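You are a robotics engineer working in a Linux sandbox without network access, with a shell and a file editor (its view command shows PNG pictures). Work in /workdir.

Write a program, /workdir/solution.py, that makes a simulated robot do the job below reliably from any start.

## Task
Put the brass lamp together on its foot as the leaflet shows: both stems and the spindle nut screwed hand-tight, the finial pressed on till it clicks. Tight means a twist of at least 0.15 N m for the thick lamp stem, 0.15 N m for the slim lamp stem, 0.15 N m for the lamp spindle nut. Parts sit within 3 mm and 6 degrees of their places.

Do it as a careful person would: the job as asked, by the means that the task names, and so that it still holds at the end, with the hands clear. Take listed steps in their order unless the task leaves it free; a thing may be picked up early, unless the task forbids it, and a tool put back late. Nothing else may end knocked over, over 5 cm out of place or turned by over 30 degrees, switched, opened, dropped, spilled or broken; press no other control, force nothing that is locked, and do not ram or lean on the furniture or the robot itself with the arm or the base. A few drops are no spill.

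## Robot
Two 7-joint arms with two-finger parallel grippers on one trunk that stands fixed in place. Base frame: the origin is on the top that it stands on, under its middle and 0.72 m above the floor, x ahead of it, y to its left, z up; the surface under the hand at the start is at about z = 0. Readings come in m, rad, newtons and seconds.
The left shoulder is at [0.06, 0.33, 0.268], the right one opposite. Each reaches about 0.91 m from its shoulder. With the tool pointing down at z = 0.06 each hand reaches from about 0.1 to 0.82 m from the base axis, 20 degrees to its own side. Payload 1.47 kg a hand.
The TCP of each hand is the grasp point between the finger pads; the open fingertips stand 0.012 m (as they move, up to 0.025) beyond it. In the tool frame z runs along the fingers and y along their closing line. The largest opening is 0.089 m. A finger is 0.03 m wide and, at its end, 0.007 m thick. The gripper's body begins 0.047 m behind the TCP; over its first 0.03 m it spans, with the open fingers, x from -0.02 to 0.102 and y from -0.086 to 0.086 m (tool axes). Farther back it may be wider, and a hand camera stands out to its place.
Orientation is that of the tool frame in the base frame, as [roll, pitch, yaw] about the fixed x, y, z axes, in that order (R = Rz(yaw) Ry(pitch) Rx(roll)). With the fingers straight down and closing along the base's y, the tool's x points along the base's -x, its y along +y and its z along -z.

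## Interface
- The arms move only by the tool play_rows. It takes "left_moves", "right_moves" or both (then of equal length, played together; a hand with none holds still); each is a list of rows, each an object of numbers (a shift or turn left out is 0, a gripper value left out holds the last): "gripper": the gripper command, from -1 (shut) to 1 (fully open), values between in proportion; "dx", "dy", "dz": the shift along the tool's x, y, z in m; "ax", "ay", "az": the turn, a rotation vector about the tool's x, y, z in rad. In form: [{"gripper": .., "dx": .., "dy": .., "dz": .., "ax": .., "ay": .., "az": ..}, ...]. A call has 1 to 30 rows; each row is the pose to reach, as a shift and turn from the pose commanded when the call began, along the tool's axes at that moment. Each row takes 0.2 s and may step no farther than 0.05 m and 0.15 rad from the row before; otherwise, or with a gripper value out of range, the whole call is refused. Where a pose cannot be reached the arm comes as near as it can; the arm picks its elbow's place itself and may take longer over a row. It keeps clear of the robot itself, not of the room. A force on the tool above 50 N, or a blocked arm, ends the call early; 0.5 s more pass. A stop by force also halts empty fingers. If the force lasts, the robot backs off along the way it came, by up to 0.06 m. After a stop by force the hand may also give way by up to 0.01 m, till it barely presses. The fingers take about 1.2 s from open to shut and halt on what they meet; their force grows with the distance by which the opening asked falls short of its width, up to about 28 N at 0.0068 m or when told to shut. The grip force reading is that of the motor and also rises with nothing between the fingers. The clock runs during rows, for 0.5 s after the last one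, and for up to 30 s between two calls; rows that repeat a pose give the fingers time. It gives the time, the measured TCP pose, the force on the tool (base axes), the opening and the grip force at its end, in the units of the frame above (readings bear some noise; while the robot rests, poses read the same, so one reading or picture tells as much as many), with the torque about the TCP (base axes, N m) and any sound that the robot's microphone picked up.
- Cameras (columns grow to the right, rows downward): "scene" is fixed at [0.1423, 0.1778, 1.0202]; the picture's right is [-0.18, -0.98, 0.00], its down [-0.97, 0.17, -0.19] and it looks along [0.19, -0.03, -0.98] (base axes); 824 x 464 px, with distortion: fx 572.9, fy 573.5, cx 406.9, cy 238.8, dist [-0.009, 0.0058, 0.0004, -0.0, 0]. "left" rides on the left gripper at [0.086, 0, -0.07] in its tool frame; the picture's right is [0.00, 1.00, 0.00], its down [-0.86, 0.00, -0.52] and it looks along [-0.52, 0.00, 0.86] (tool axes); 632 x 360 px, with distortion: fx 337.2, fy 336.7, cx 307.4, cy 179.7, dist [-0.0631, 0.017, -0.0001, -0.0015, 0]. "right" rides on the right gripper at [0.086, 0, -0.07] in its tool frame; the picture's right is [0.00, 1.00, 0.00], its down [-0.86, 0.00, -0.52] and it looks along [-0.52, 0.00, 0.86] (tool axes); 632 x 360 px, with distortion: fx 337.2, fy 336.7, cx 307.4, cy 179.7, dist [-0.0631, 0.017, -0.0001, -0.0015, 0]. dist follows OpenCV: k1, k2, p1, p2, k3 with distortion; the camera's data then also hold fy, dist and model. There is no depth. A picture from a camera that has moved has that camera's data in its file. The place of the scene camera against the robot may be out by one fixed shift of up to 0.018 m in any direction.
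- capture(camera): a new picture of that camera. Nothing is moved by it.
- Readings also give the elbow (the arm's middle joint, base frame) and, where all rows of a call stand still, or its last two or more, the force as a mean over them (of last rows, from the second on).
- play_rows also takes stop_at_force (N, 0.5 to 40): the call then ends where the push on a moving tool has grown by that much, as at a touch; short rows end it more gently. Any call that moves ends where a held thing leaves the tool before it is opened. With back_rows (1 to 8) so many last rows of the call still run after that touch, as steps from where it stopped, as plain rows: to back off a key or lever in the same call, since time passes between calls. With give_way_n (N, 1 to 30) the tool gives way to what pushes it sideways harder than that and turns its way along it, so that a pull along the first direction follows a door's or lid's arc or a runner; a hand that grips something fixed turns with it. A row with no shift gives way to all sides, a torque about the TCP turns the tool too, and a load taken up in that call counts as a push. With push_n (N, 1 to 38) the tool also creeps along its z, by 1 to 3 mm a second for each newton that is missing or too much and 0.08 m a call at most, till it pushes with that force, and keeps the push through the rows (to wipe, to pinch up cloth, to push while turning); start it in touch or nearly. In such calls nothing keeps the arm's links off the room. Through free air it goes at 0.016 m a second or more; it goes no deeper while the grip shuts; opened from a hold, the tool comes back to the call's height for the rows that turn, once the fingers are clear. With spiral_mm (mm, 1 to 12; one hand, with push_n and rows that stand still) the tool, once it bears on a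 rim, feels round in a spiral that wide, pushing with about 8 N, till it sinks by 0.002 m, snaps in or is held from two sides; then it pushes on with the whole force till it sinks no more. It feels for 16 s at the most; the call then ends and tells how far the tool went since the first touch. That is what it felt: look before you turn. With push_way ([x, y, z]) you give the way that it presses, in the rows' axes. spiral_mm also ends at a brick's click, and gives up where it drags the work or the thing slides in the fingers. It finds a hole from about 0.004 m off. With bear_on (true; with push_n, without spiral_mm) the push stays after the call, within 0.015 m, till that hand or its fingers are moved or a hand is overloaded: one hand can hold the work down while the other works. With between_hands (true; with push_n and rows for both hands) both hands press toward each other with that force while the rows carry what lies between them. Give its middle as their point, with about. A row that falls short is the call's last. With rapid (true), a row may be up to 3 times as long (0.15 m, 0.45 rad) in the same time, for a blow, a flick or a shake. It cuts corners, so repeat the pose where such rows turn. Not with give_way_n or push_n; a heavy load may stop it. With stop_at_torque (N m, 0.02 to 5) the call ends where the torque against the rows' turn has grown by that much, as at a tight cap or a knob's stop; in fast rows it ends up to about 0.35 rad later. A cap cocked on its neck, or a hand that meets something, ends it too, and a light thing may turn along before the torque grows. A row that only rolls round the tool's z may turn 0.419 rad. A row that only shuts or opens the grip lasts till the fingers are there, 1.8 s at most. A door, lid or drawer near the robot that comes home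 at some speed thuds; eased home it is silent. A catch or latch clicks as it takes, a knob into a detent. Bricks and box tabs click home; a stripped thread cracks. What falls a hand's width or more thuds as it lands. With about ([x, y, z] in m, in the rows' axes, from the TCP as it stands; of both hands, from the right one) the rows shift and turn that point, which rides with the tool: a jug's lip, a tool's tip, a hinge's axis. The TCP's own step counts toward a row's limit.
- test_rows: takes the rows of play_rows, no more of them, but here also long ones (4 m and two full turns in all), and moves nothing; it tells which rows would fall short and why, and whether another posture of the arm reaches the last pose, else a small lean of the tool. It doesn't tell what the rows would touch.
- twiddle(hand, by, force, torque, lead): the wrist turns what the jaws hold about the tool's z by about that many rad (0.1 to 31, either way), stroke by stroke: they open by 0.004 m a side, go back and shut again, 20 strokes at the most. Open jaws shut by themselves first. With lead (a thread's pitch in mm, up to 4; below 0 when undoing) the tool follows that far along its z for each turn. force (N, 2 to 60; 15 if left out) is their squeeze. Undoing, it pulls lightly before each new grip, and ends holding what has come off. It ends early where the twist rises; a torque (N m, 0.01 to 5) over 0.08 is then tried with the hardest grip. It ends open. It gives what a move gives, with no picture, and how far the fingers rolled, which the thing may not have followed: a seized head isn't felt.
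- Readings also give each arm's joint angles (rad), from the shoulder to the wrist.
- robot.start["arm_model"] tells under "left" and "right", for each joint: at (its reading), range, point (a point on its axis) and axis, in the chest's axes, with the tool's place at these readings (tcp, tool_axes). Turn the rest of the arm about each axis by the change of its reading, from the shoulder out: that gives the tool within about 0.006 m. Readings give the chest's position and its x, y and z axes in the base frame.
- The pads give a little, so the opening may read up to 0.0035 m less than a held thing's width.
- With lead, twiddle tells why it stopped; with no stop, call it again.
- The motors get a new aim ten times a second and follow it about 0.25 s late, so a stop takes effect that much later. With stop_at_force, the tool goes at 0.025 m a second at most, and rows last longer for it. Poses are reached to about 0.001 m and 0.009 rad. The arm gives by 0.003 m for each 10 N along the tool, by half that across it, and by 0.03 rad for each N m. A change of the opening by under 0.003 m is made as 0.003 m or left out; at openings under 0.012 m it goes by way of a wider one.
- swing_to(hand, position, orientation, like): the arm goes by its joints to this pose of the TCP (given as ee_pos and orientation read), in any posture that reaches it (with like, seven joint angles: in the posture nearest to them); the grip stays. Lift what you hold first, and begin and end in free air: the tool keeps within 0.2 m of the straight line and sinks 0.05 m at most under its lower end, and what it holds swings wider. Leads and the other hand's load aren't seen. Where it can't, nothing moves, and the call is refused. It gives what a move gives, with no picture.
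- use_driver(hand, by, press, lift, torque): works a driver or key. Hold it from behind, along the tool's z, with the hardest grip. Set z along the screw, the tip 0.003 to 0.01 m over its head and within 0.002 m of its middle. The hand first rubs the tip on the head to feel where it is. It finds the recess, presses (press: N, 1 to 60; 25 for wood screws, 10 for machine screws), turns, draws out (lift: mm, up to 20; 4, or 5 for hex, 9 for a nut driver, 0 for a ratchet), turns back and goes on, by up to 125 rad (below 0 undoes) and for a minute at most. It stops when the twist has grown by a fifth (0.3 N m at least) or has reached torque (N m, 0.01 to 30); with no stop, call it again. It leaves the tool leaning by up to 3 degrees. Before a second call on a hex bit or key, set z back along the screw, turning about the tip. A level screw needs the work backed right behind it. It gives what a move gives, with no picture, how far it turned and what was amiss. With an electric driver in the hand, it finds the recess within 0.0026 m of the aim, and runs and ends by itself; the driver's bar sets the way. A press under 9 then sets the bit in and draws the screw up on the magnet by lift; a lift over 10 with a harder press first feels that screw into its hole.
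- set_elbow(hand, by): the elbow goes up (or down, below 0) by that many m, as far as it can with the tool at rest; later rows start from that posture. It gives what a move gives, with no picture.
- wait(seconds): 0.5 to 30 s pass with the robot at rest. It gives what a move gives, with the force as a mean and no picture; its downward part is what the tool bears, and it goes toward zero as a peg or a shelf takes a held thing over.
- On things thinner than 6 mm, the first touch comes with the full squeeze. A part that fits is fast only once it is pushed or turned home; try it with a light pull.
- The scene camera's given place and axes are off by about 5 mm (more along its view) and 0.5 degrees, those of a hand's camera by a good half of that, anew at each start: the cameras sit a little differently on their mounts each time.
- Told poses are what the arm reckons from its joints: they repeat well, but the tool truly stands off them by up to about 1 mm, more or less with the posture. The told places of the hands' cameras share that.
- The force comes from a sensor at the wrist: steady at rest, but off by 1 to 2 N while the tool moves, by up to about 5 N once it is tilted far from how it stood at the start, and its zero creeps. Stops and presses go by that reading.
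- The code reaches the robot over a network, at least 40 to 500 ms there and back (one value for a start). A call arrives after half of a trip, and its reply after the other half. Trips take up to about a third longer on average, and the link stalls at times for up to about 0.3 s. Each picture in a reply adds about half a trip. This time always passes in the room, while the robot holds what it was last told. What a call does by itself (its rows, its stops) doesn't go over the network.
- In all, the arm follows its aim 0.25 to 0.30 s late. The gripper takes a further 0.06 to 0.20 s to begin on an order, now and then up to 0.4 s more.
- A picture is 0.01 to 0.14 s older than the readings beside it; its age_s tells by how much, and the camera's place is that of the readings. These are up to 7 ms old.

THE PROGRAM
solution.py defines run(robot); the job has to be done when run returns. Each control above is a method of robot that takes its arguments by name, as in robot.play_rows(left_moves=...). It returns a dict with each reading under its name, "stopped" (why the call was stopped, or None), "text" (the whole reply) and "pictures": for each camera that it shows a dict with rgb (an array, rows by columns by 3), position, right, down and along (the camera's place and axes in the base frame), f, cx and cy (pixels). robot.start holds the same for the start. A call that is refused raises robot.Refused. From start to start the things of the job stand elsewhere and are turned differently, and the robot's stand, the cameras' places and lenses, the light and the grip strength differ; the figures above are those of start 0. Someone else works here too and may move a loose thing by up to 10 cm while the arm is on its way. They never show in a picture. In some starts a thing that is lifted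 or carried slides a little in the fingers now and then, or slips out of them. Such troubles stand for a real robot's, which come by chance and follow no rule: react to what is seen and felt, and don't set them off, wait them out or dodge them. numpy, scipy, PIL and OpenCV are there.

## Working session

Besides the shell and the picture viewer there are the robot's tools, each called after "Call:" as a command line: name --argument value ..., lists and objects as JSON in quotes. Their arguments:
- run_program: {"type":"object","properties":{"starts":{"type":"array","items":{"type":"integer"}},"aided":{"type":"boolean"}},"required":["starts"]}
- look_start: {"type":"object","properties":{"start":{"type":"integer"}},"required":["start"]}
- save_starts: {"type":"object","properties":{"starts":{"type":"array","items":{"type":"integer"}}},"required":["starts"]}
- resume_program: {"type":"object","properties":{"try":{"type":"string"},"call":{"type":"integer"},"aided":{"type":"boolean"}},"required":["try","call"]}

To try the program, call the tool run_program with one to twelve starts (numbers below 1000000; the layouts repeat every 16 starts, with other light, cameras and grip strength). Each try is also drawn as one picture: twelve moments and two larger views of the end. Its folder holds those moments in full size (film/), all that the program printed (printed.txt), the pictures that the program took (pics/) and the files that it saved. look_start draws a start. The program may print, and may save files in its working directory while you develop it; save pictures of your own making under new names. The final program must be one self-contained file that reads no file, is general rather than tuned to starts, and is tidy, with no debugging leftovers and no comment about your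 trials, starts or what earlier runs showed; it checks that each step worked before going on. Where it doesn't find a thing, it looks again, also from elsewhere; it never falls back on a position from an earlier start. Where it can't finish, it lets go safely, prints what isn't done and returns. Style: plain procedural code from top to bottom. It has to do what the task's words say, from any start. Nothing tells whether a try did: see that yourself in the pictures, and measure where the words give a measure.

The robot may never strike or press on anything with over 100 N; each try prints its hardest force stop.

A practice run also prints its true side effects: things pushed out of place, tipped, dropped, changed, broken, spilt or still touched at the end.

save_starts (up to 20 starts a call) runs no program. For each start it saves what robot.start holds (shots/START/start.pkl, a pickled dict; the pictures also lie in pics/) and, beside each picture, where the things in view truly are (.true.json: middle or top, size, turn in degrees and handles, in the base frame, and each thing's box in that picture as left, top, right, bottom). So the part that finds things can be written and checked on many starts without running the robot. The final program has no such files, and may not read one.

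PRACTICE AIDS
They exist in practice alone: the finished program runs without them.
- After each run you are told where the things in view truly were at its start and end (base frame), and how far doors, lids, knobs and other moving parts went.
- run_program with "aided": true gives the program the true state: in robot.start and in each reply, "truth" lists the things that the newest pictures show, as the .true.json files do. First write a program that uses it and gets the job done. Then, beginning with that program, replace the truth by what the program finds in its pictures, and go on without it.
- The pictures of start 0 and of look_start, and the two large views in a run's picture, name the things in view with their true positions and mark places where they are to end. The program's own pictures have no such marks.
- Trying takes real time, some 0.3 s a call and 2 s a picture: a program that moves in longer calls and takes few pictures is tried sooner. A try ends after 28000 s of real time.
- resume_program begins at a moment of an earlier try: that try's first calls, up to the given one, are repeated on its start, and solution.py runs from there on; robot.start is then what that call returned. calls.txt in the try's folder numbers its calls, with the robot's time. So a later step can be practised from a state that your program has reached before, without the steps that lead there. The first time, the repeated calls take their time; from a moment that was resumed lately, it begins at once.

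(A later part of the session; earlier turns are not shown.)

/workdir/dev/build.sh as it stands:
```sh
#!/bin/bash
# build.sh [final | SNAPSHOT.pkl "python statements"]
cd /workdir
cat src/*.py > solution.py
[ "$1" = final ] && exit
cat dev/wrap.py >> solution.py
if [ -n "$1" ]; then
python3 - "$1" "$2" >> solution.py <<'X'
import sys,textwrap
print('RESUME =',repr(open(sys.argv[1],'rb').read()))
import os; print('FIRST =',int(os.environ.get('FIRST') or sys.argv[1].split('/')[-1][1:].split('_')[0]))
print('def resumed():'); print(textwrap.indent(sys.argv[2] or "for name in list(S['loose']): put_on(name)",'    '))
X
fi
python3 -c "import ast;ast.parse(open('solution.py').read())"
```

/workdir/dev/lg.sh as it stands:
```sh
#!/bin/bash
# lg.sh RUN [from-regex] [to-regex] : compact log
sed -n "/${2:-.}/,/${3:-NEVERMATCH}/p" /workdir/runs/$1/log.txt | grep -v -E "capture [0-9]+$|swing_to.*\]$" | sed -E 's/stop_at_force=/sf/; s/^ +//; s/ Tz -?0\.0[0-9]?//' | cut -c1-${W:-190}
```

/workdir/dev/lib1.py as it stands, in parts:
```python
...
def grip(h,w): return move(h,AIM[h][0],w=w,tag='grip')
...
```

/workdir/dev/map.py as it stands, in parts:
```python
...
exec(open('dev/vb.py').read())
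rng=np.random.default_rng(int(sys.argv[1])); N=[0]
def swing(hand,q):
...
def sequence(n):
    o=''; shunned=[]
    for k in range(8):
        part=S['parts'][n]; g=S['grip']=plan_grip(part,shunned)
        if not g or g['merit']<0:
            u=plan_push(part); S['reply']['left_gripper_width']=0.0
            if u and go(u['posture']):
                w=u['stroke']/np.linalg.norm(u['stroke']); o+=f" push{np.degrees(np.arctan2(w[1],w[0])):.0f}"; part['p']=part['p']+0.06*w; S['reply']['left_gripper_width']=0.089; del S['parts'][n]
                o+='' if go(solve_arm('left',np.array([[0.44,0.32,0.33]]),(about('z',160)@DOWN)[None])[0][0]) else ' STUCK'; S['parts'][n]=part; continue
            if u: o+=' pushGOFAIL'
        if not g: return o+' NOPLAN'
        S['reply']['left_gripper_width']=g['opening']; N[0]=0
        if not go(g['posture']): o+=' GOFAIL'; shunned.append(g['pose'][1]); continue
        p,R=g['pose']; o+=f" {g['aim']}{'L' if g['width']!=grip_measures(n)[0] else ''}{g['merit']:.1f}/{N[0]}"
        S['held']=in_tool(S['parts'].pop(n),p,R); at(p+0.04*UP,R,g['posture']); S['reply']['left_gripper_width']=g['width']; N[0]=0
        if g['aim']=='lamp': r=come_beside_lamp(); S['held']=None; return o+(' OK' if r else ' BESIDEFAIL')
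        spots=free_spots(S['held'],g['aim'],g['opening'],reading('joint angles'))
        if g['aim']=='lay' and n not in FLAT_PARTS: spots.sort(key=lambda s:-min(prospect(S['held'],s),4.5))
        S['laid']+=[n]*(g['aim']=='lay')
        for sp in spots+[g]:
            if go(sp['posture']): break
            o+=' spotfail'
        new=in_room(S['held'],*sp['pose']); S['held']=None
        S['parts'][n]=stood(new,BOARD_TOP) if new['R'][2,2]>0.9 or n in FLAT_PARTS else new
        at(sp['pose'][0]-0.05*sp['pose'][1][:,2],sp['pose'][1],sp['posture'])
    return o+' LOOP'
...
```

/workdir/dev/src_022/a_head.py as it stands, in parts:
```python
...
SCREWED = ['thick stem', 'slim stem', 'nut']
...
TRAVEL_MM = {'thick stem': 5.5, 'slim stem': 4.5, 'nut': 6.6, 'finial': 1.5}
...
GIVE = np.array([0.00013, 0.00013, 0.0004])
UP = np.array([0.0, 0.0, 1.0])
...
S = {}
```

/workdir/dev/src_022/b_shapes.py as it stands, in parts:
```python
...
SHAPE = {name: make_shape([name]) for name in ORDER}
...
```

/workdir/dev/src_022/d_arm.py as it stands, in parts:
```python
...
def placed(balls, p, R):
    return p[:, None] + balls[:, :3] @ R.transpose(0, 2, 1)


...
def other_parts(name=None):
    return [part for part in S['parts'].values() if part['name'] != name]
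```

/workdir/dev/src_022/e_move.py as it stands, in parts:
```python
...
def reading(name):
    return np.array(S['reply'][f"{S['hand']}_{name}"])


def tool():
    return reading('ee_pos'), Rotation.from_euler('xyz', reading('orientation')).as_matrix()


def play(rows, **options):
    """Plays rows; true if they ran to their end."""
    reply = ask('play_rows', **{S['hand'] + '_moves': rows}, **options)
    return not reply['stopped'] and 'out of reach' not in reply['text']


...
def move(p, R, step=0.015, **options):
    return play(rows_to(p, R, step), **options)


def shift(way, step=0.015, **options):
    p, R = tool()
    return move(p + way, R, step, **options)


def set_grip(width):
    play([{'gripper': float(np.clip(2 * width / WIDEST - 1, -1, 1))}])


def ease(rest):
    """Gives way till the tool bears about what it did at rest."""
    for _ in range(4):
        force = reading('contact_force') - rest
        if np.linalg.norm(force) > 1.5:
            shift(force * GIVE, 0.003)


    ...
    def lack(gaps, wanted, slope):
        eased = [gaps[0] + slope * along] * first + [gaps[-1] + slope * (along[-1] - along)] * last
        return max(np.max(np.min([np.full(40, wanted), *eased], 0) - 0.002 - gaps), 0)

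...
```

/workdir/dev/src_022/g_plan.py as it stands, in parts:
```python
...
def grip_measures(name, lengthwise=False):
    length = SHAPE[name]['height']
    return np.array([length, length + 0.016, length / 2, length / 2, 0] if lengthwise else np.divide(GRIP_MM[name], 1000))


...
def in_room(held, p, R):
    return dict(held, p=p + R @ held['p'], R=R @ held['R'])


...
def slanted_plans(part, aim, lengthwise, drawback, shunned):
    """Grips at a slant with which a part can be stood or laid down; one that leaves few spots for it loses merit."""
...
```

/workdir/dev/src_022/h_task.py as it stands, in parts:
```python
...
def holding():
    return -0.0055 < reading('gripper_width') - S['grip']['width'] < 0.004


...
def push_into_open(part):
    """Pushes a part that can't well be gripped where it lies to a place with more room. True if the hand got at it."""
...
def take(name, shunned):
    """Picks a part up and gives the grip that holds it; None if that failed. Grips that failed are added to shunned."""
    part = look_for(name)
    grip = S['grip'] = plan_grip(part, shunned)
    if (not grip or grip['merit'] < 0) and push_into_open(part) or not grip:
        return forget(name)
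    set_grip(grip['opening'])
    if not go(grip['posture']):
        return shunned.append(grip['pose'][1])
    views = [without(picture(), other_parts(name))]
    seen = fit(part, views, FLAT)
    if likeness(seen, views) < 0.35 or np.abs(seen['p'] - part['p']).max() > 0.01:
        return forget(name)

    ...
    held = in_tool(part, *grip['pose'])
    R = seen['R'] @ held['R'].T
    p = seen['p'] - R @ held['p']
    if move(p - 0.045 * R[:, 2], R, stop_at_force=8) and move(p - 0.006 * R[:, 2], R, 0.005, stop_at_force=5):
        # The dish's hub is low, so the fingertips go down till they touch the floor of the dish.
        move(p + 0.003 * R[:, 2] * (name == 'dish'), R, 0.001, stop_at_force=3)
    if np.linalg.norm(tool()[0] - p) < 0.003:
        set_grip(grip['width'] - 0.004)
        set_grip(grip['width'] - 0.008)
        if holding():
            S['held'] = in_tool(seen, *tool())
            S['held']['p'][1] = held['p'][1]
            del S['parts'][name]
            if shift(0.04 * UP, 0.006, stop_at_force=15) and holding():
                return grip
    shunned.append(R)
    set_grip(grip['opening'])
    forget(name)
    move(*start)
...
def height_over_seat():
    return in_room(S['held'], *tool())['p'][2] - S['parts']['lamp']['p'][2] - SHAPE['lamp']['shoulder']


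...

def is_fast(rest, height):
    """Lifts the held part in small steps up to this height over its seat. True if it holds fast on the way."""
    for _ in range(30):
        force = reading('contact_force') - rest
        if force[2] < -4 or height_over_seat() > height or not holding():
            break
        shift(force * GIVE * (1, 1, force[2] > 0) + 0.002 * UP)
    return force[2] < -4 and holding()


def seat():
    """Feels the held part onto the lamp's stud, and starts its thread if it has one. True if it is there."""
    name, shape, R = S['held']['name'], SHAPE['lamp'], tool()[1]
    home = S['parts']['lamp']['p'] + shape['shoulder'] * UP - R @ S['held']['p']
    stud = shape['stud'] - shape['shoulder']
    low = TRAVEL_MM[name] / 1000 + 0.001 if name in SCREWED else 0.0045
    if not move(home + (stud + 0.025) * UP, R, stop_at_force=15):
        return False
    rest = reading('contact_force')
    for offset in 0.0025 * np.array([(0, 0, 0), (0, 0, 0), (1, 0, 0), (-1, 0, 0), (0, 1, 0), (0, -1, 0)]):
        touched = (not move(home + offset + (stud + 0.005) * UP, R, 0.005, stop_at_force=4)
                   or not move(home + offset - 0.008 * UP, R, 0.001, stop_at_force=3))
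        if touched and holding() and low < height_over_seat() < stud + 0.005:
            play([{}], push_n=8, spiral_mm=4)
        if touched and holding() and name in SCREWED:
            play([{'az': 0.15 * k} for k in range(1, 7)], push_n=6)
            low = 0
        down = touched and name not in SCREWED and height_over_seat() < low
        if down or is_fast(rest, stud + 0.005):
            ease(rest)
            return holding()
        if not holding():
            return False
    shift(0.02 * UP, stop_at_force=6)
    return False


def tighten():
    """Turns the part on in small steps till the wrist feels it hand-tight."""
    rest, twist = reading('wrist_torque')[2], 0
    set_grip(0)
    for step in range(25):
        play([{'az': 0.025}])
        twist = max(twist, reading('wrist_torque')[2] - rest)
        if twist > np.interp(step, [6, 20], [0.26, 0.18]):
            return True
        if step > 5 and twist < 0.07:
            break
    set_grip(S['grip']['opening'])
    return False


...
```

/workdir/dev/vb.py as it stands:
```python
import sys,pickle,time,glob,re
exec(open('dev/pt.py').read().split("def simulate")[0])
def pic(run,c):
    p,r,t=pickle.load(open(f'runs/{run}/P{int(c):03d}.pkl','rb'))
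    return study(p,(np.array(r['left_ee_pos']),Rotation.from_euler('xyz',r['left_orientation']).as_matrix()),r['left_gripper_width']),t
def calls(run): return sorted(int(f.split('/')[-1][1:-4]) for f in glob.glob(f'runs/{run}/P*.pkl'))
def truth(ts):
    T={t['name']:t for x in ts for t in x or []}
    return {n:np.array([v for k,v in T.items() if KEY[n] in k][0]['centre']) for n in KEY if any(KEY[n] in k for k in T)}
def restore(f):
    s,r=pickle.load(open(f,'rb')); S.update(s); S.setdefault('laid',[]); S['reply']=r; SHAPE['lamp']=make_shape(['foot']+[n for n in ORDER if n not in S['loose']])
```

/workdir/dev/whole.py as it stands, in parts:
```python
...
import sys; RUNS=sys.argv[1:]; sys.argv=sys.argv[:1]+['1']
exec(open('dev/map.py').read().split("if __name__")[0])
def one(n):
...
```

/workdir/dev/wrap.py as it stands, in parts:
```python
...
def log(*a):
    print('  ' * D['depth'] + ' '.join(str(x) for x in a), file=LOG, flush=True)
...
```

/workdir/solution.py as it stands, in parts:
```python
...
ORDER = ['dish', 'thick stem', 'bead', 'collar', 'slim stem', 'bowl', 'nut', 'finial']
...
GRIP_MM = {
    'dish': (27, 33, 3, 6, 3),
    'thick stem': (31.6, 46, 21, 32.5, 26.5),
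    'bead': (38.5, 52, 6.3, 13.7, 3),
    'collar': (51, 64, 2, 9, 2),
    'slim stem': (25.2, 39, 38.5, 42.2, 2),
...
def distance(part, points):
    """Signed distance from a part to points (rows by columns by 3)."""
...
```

```bash
cd /workdir; python3 - <<'E'
p='src/h_task.py'; s=open(p).read()
def rep(a,b):
    global s
    assert s.count(a)==1,a
    s=s.replace(a,b)
rep("""    return -0.0055 < reading('gripper_width') - S['grip']['width'] < 0.004
""","""    \"\"\"The fingers are asked to stop a little short of a part's width, so they exert no force without one.\"\"\"
    return reading('grasp_force') > 5
""")
rep("""    if (not grip or grip['merit'] < 0) and push_into_open(part) or not grip:
""","""    if (not grip or shunned and grip['merit'] < 0) and push_into_open(part) or not grip:
""")
rep("""        set_grip(grip['width'] - 0.008)
        if holding():
""","""        set_grip(grip['width'] - 0.008)
        if holding() and abs(reading('gripper_width') - grip['width']) < 0.0045:
""")
a=s.index("def is_fast("); b=s.index("def tighten(")
s=s[:a]+'''def is_fast(rest, height):
    """Lifts the held part in small steps up to this height over its seat. True if it holds fast on the way."""
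    for _ in range(30):
        force = reading('contact_force') - rest
        if force[2] < -4 or height_over_seat() > height or not holding():
            break
        shift(force * GIVE * (1, 1, force[2] > 0) + 0.002 * UP)
    return force[2] < -4


def seat():
    """Feels the held part onto the lamp's stud, and starts its thread if it has one. True if it is there."""
    name, shape, R = S['held']['name'], SHAPE['lamp'], tool()[1]
    home = S['parts']['lamp']['p'] + shape['shoulder'] * UP - R @ S['held']['p']
    stud = shape['stud'] - shape['shoulder']
    low = TRAVEL_MM[name] / 1000 + 0.001 if name in SCREWED else 0.0045
    if not move(home + (stud + 0.025) * UP, R, stop_at_force=15):
        return False
    rest, there = reading('contact_force'), False
    for offset in 0.0025 * np.array([(0, 0, 0), (0, 0, 0), (1, 0, 0), (-1, 0, 0), (0, 1, 0), (0, -1, 0)]):
        # A touch above the stud means that the part has slid in the fingers.
        if there or not holding() or not move(home + offset + (stud + 0.005) * UP, R, 0.005, stop_at_force=4):
            break
        touched = not move(home + offset - 0.008 * UP, R, 0.001, stop_at_force=3)
        if touched and holding() and height_over_seat() > low:
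            play([{}], push_n=8, spiral_mm=4)
        if touched and holding() and name in SCREWED:
            play([{'az': 0.15 * k} for k in range(1, 7)], push_n=6)
            low = 0
        down = touched and name not in SCREWED and height_over_seat() < low
        there = down or is_fast(rest, max(stud, height_over_seat()) + 0.005)
    there = there or is_fast(rest, height_over_seat() + stud + 0.015)
    ease(rest)
    return there and holding()


'''+s[b:]
open(p,'w').write(s)
p='dev/map.py'; s=open(p).read()
rep("if not g or g['merit']<0:","if not g or shunned and g['merit']<0:")
open(p,'w').write(s)
E
grep -n "holding()" src/*.py | wc -l; dev/build.sh; python3 dev/whole.py 022_start149 022_start152; cat runs/022_start149/calls.txt | sed -n '124,133p'; ls runs/022_start149/S1[0-3]*
```

```text
14
149 L5 16s  |dish lamp5.8/2 BESIDEFAIL |thic stand-2.2/1 lamp5.8/2 BESIDEFAIL |bead stand4.9/2 lamp5.8/1 BESIDEFAIL |coll lamp5.8/2 BESIDEFAIL |slim stand5.1/2 lamp5.8/2 BESIDEFAIL |bowl lamp5.8/1 BESIDEFAIL |nut lay4.1/2 stand4.9/1 lamp5.7/2 BESIDEFAIL |fini stand4.8/2 lamp5.7/2 BESIDEFAIL
152 L8 20s  |dish lamp5.7/1 BESIDEFAIL |thic stand4.7/1 lamp5.8/2 BESIDEFAIL |bead stand5.0/2 lamp5.8/1 BESIDEFAIL |coll lamp5.8/2 BESIDEFAIL |slim stand5.1/2 lamp5.7/2 BESIDEFAIL |bowl lamp5.8/1 BESIDEFAIL |nut lay1.6/2 stand4.9/1 lamp5.7/2 BESIDEFAIL |fini lay-0.4/1 stand4.9/1 lamp5.7/2 BESIDEFAIL
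124 229.4 s play_rows
125 230.8 s play_rows
126 233.0 s play_rows
127 235.4 s swing_to
128 236.4 s wait
129 236.6 s capture
130 241.3 s play_rows
131 242.8 s play_rows
132 244.7 s play_rows
133 246.5 s play_rows
runs/022_start149/S107_set_down.pkl
runs/022_start149/S115_take.pkl
runs/022_start149/S127_sight_lamp.pkl
runs/022_start149/S129_seat.pkl
```

```bash
cd /workdir; sed -i 's/^rng=np.random.default_rng(int(sys.argv\[1\])); N=\[0\]/&\ndef holding(): return S["held"] is not None/' dev/map.py; python3 - <<'E'
import glob,re,collections
for f in sorted(glob.glob('runs/0[12]*/log.txt')):
    L=open(f).read().split('\n'); stage=None; name=None; tg=None; prevF=0; since=[]
    for l in L:
        g=re.search(r'> (take|set_down|sight_lamp|seat|screw_on|press_on) ?(.*)',l)
        if g:
            stage=g[1]
            if stage=='take': name=g[2]
        if '< take' in l: stage='carry'
        g=re.search(r'^ *(\d+) t(\d+) (\S+).*?\[(.*?)\].* w([\d.]+)/([\d.]+)',l)
        if g:
            F=float(g[6])
            if 'gripper' in g[3] or 'twiddle' in g[3]: tg=int(g[2]); 
            elif prevF>5 and F<5 and tg is not None: print(f[5:17],name,stage,'after',int(g[2])-tg,'s',g[3][:22],g[4], 'thud' if 'thud' in l else '')
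            prevF=F
E
```

```text
020_start114 dish carry after 5 s swing_to 407.9 177.9 93.7 
020_start114 nut carry after 4 s swing_to 447.8 69.0 131.5 
020_start119 dish take after 2 s 7xdz-40 375.8 460.4 62.2 
020_start124 dish take after 1 s 7xdz-40 399.6 371.2 65.0 
020_start124 thick stem carry after 5 s swing_to 406.0 280.8 111.2 
020_start127 slim stem take after 3 s 7xdx-13,dz-38 376.3 455.2 78.8 
020_start127 bowl take after 2 s 7xdz-40 422.5 170.0 55.6 
020_start127 nut take after 3 s 7xdx2.2,dz-40 192.8 115.1 75.7 
021_start133 nut set_down after 6 s swing_to 481.6 176.9 198.2 
021_start133 nut take after 2 s 7xdz-40 391.8 72.8 81.1 
021_start133 finial take after 2 s 7xdx-13,dz-38 416.2 258.4 76.6 
021_start139 slim stem take after 2 s 7xdx-4.5,dy2.1,dz-40 145.7 24.0 74.4 
021_start142 nut take after 2 s 7xdx-21,dy0.94,dz-34 153.3 252.5 76.8 
021_start142 bowl take after 2 s 7xdz-40 374.0 40.9 68.9 
022_start146 bead carry after 3 s swing_to 417.0 225.9 161.5 
022_start158 bowl carry after 4 s swing_to 374.0 43.3 120.5 
022_start159 bead carry after 4 s swing_to 395.0 423.2 170.9 
022_start159 bead carry after 4 s swing_to 406.3 330.5 134.4 
```

```bash
cd /workdir; python3 dev/whole.py 022_start149 022_start152; dev/build.sh runs/022_start149/S129_seat.pkl "ok = seat()
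print('seat', ok)
if not ok:
    set_down([]); forget('thick stem'); put_on('thick stem')"; tail -c 300 solution.py
```

```text
149 L5 13s  |thic stand-2.2/1 |nut lay4.1/2 stand4.9/1
152 L8 19s  |nut lay1.6/2 stand4.9/1 |fini lay-0.4/1 stand4.9/1
f;ejU\x01\x00\x00G\xc0V\x80\x00\x00\x00\x00\x00jV\x01\x00\x00K\x00jW\x01\x00\x00]\x94(G\x00\x00\x00\x00\x00\x00\x00\x00G?\x92n\x97\x8dO\xdf;eueu\x86\x94.'
FIRST = 129
def resumed():
    ok = seat()
    print('seat', ok)
    if not ok:
        set_down([]); forget('thick stem'); put_on('thick stem')
```

Call:
resume_program --try "022_start149" --call 129 --aided true

```text
start 149: the program ran to its end; ended at 441 s after 72 calls; force stops 0; side effects: none; picture: runs/023_start149/film.png
truly, at the start (base frame, m): lamp drip dish middle [0.45, 0.362, 0.016], turned 47.0 degrees; flat lamp collar middle [0.328, 0.357, 0.014], turned 144.0 degrees; spouted oil bowl middle [0.501, 0.128, 0.018], turned -7.0 degrees; thick lamp stem middle [0.444, 0.008, 0.022], turned -6.0 degrees; slim lamp stem middle [0.137, 0.237, 0.013], turned -138.0 degrees; lamp spindle nut middle [0.173, 0.18, 0.021], turned 60.0 degrees; pointed lamp finial middle [0.416, 0.257, 0.022], turned -144.0 degrees; mug middle [0.383, 0.575, 0.124], turned -128.0 degrees; mug middle [0.314, 0.582, 0.124], turned -114.0 degrees; tea cup middle [0.472, 0.581, 0.116], turned -97.0 degrees; sugar bowl lid middle [0.55, -0.075, 0.076], turned -90.0 degrees; tea cup middle [0.547, 0.574, 0.116], turned -92.0 degrees; sugar bowl middle [0.55, -0.075, 0.033], turned -90.0 degrees; teaspoon middle [0.42, -0.11, 0.007], turned 86.0 degrees; serving tray middle [0.45, 0.65, 0.1], turned -90.0 degrees; teaspoon middle [0.38, -0.11, 0.007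], turned 93.0 degrees
truly, at the end (base frame, m): lamp drip dish middle [0.302, 0.226, 0.05], turned 140.0 degrees; round lamp bead middle [0.19, 0.406, 0.019], turned 112.0 degrees; flat lamp collar middle [0.328, 0.357, 0.014], turned 144.0 degrees; spouted oil bowl middle [0.502, 0.128, 0.018], turned -7.0 degrees; thick lamp stem middle [0.302, 0.226, 0.097], turned 23.0 degrees; slim lamp stem middle [0.137, 0.237, 0.013], turned -138.0 degrees; lamp spindle nut middle [0.174, 0.18, 0.021], turned 60.0 degrees; lamp foot middle [0.302, 0.226, 0.034], turned -91.0 degrees; blue polishing board middle [0.342, 0.225, 0.005], turned -90.0 degrees; milk jug middle [0.48, -0.2, 0.05], turned 60.0 degrees; saucer middle [0.275, -0.27, 0.009], turned -90.0 degrees; tea bag middle [0.382, -0.325, 0.004], turned 24.0 degrees; sponge middle [0.26, -0.405, 0.016]; saucer middle [0.275, -0.105, 0.009], turned -90.0 degrees; tea bag middle [0.46, -0.325, 0.004], turned -70.0 degrees; teaspoon middle [0.378, -0.11, 0.007], turned 93.0 degrees
seat False
loose ['bead', 'collar', 'slim stem', 'bowl', 'nut', 'finial'] calls 201 pics 9 t 441 cpu 5 rss 162
```

```bash
cd /workdir; W=150 dev/lg.sh 023_start149 | head -50
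```

```text
> seat
131 t242 7xdx-0.58,dy-1e+02 sf15 [301.6 223.9 134.3] F 0.0 0.2 -2.9 w26.8/16.8 h33.5
132 t244 4xdx-0.32,dz19 sf4 [300.6 224.7 119.1] F -0.8 3.5 -1.2 w26.8/16.5 h18.3 STOP 4: force
133 t245 1xdy-0.47,dz-2.7 [301.1 223.9 122.2] F 0.0 0.2 -2.6 w26.8/16.6 h21.4
134 t246 1xdz-2.1 [300.9 223.7 124.4] F 0.3 0.4 -3.1 w26.8/16.4 h23.6
135 t246 1xdz-2 [300.8 223.8 126.4] F 0.3 0.6 -2.9 w26.8/16.8 h25.6
136 t247 1xdz-2 [300.9 223.9 128.7] F 0.1 0.4 -3.0 w26.8/16.6 h27.9
137 t248 1xdz-2 [301.7 224.5 131.1] F 0.0 0.4 -3.2 w26.8/16.5 h30.3
138 t249 1xdz-2 [301.4 224.6 132.0] F -0.2 0.2 -3.2 w26.8/17.2 h31.2
139 t250 1xdz-2 [301.3 223.8 133.9] F 0.1 0.0 -3.0 w26.8/16.4 h33.1
140 t251 1xdz-2 [301.2 223.9 136.4] F 0.2 0.0 -3.3 w26.8/16.5 h35.6
141 t252 1xdz-2 [301.0 224.2 138.4] F 0.2 0.2 -3.2 w26.8/17.0 h37.6
142 t252 1xdz-2 [300.9 224.3 140.8] F 0.0 0.6 -3.1 w26.8/16.4 h40.0
143 t253 1xdz-2 [300.8 224.1 142.4] F 0.2 0.3 -2.9 w26.8/16.7 h41.6
144 t254 1xdz-2 [301.1 224.3 144.6] F 0.0 0.0 -3.0 w26.8/16.8 h43.8
< seat False gap 43.8 truth [302.0 224.0 123.0] tilt 0
> set_down
like held_as_seen 0.04 thick stem mid [304.8 225.8 140.3] az -39 tilt 0.1 truth [302.0 224.0 123.0] tilt 0
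< held_as_seen base [-0.4 0.0 51.8] axis [ 0.002 -0.007 -1.   ] -> base [-0.4 0.0 51.8] axis [ 0.002 -0.007 -1.   ]
149 t260 7xdx-0.44,dz32 sf4 [242.4 99.0 78.4] F -0.3 0.4 -1.8 w26.8/17.4 STOP 7: force
150 t261 30xdz30 sf3 [242.6 98.8 78.4] F 0.0 0.3 -2.5 w26.8/16.4 STOP 2: force
151 t263 1xgripper0.034 [242.6 98.8 78.4] F -0.2 0.2 0.5 w45.5/0.1
152 t264 4xdz-50 [242.0 98.4 128.4] F 0.1 0.0 0.0 w45.5/0.1
< set_down None
> put_on thick stem
> take thick stem
154 t269 1xgripper1 [440.4 341.9 314.1] F 0.1 0.2 -0.1 w88.9/0.1
> survey
like survey 0.93 collar mid [327.4 356.4 14.0] az 0 tilt 0.0 truth [328.0 357.0 14.0] tilt 0
like survey 0.90 finial mid [415.3 256.2 21.2] az 127 tilt 90.2 truth [416.0 257.0 22.0] tilt 90
like survey 0.84 slim stem mid [136.0 236.4 12.5] az -46 tilt 90.3 truth [137.0 237.0 13.0] tilt 90
like survey 0.87 nut mid [172.5 178.1 20.8] az 140 tilt 91.2 truth [174.0 180.0 21.0] tilt 93
like survey 0.75 bowl mid [501.3 132.0 18.0] az 0 tilt 0.0 truth [502.0 128.0 18.0] tilt 0
like survey 0.86 bead mid [189.1 405.3 19.0] az 0 tilt 0.0 truth [190.0 406.0 19.0] tilt 0
< survey 
lamp mid [301.2 223.8 33.5] az 0 tilt 0.0 truth [302.0 225.0 34.0] tilt 0
collar mid [327.4 356.4 14.0] az 0 tilt 0.0 truth [328.0 357.0 14.0] tilt 0
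finial mid [415.3 256.2 21.2] az 127 tilt 90.2 truth [416.0 257.0 22.0] tilt 90
slim stem mid [136.0 236.4 12.5] az -46 tilt 90.3 truth [137.0 237.0 13.0] tilt 90
nut mid [172.5 178.1 20.8] az 140 tilt 91.2 truth [174.0 180.0 21.0] tilt 93
bowl mid [501.3 132.0 18.0] az 0 tilt 0.0 truth [502.0 128.0 18.0] tilt 0
bead mid [189.1 405.3 19.0] az 0 tilt 0.0 truth [190.0 406.0 19.0] tilt 0
thick stem mid [243.8 98.0 57.0] az 0 tilt 0.0 truth [244.0 99.0 57.0] tilt 0
< plan_grip lamp merit 5.8 w 32 lean 0 roll 0 pitch 0 of thick stem mid [243.8 98.0 57.0] az 0 tilt 0.0
172 t293 1xgripper0.034 [253.3 106.0 149.3] F 0.1 0.1 0.2 w46.3/0.1
like take 0.74 thick stem mid [244.1 98.6 57.0] az 0 tilt 0.0 truth [244.0 99.0 57.0] tilt 0
176 t298 4xdx0.32,dy-0.95,dz50 sf8 [244.0 98.6 104.9] F 0.2 0.0 -0.2 w46.3/0.2
177 t300 8xdz39 sf5 [243.7 98.9 65.6] F 0.2 0.4 0.2 w46.3/0.0
178 t302 6xdy0.41,dz5.6 sf3 [244.5 98.7 60.1] F 0.2 0.5 -0.2 w46.3/0.0
179 t304 1xgripper-0.38 [244.6 98.4 60.0] F -0.4 1.8 0.3 w32.0/16.4
```

```bash
cd /workdir; dev/build.sh final; python3 dev/lint.py; echo; awk 'length>120 {print FILENAME":"FNR": "length": "$0}' src/*.py
```

```text
unused side study
unused tip study
unused circle without
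unused growth without
unused views calibrate
unused trials gaps
unused width hand_balls
unused side hand_balls
unused parts clearance
unused slack clearance
unused name other_parts
unused p go
unused good look_at
unused others survey
unused good rank_grips
unused opening free_spots
unused column free_spots
unused good plan_push
unused shunned set_down
unused good come_beside_lamp
unused globals {'run'}
long [460, 476, 491, 524, 641, 828, 956, 972, 1004, 1133, 1317]

src/d_arm.py:23: 122:     """Postures with the elbow up for tool poses, and which of them truly reach theirs, well inside the joints' ranges."""
src/d_arm.py:39: 121:         step = (slopes @ np.linalg.solve(slopes.transpose(0, 2, 1) @ slopes + 2e-4 * np.eye(6), miss[..., None]))[..., 0]
src/d_arm.py:54: 123:     """Balls (x, y, z, radius) in the tool's frame that cover the gripper, its camera and its fingers at these openings."""
src/d_arm.py:87: 122:     """How far the points are from the parts, and from the room left to the leaflet and the tea things round the board."""
src/e_move.py:88: 127:     return 2000 * lack(gaps, 0.02, 0.1) + sum(400 * lack((distance(part, placed(balls, p, R)) - balls[:, 3]).min(1), 0.04, 0.1)
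src/g_plan.py:7: 122:     return np.array([length, length + 0.016, length / 2, length / 2, 0] if lengthwise else np.divide(GRIP_MM[name], 1000))
src/g_plan.py:135: 122:     """The grip to take a part with, and its aim: to go on the lamp, to stand the part up, or only to lay it elsewhere."""
src/g_plan.py:151: 122:     return max([plan['merit'] for plan in slanted_plans(in_room(held, *spot['pose']), 'stand', False, 0, [])], default=-9)
src/g_plan.py:183: 121:         kept = np.flatnonzero((hard > 0) & (soft > 0.003) & (np.min(off[:2], 0) > 0.003) & (np.min(off[2:], 0) < -0.002))
src/h_task.py:122: 122:     """True if a part may get out of the hand's reach: by rolling up to the arm's base, or as the lamp grows beside it."""
src/h_task.py:306: 123:     S.update(robot=robot, reply=robot.start, model=robot.start['arm_model'], chest=np.array(robot.start['chest position']),
```

```bash
cd /workdir; python3 - <<'E'
def rep(p,a,b):
    s=open(p).read(); assert s.count(a)==1,a; open(p,'w').write(s.replace(a,b))
rep('src/d_arm.py','''"""Postures with the elbow up for tool poses, and which of them truly reach theirs, well inside the joints' ranges."""''',
 '''"""Postures with the elbow up for tool poses, and which of them reach theirs well inside the joints' ranges."""''')
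rep('src/d_arm.py','''        step = (slopes @ np.linalg.solve(slopes.transpose(0, 2, 1) @ slopes + 2e-4 * np.eye(6), miss[..., None]))[..., 0]
''','''        damped = slopes.transpose(0, 2, 1) @ slopes + 2e-4 * np.eye(6)
        step = (slopes @ np.linalg.solve(damped, miss[..., None]))[..., 0]
''')
rep('src/d_arm.py','''"""Balls (x, y, z, radius) in the tool's frame that cover the gripper, its camera and its fingers at these openings."""''',
 '''"""Balls (x, y, z, radius) in the tool's frame that cover the hand, with its fingers at these openings."""''')
rep('src/d_arm.py','''"""How far the points are from the parts, and from the room left to the leaflet and the tea things round the board."""''',
 '''"""How far the points are from the parts, and from the room left round the board for leaflet and tea things."""''')
rep('src/e_move.py','''    return 2000 * lack(gaps, 0.02, 0.1) + sum(400 * lack((distance(part, placed(balls, p, R)) - balls[:, 3]).min(1), 0.04, 0.1)
                                              for part in other_parts() if part['name'] == 'lamp')
''','''    off_lamp = [(distance(part, placed(balls, p, R)) - balls[:, 3]).min(1)
                for part in other_parts() if part['name'] == 'lamp']
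    return 2000 * lack(gaps, 0.02, 0.1) + sum(400 * lack(off, 0.04, 0.1) for off in off_lamp)
''')
rep('src/g_plan.py','''    length = SHAPE[name]['height']
    return np.array([length, length + 0.016, length / 2, length / 2, 0] if lengthwise else np.divide(GRIP_MM[name], 1000))
''','''    """The measures of a part's grip as in GRIP_MM, but in m; lengthwise, those of a grip by its two ends."""
    length = SHAPE[name]['height']
    if lengthwise:
        return np.array([length, length + 0.016, length / 2, length / 2, 0])
    return np.divide(GRIP_MM[name], 1000)
''')
rep('src/g_plan.py','''"""The grip to take a part with, and its aim: to go on the lamp, to stand the part up, or only to lay it elsewhere."""''',
 '''"""The grip to take a part with, and its aim: the lamp, to stand the part up, or only to lay it elsewhere."""''')
rep('src/g_plan.py','''    return max([plan['merit'] for plan in slanted_plans(in_room(held, *spot['pose']), 'stand', False, 0, [])], default=-9)
''','''    plans = slanted_plans(in_room(held, *spot['pose']), 'stand', False, 0, [])
    return max([plan['merit'] for plan in plans], default=-9)
''')
rep('src/g_plan.py','''        kept = np.flatnonzero((hard > 0) & (soft > 0.003) & (np.min(off[:2], 0) > 0.003) & (np.min(off[2:], 0) < -0.002))
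''','''        meets = (np.min(off[:2], 0) > 0.003) & (np.min(off[2:], 0) < -0.002)
        kept = np.flatnonzero((hard > 0) & (soft > 0.003) & meets)
''')
rep('src/h_task.py','''"""True if a part may get out of the hand's reach: by rolling up to the arm's base, or as the lamp grows beside it."""''',
 '''"""True if a part may get out of reach: by rolling up to the arm's base, or as the lamp grows beside it."""''')
rep('src/h_task.py','''    S.update(robot=robot, reply=robot.start, model=robot.start['arm_model'], chest=np.array(robot.start['chest position']),
             mount=np.zeros(6), board=None, parts={}, loose=list(ORDER), held=None, grip=None, laid=[], clicked=False)
''','''    S.update(robot=robot, reply=robot.start, model=robot.start['arm_model'],
             chest=np.array(robot.start['chest position']), mount=np.zeros(6), board=None, parts={},
             loose=list(ORDER), held=None, grip=None, laid=[], clicked=False)
''')
E
dev/build.sh final; python3 dev/lint.py | tail -1; python3 dev/whole.py 022_start149 022_start144; rm -rf dev/src_024; cp -r src dev/src_024; dev/build.sh; wc solution.py
```

```text
long []
149 L5 17s  |thic stand-2.2/1 |nut lay4.1/2 stand4.9/1
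144 L0 20s  [nut layL2.8 ->[242  73]] |fini lay2.6/1 stand5.0/2
 1432  9002 70057 solution.py
```

```bash
cd /workdir; dev/build.sh final; md5sum solution.py; grep -n -i -E "truth|pickle|open\(|start [0-9]|trial|debug" solution.py
```

```text
2916c82293018c3875aa630037cb1f28  solution.py
255:        trial = moved(part, change @ ways)
256:        rest = np.full(200, rest_gap(trial) / 2) if resting else []
257:        return np.concatenate([rest] + [ray_gaps(trial, *sight) for sight in sights])
431:        trials = [moved(part, shift @ FLAT[:2]) for part, shift in zip(parts, change[6:].reshape(-1, 2))]
433:        return np.concatenate([ray_gaps(trials[k], eye, rays @ axes.T)
1050:def push_into_open(part):
1070:    if (not grip or shunned and grip['merit'] < 0) and push_into_open(part) or not grip:
```

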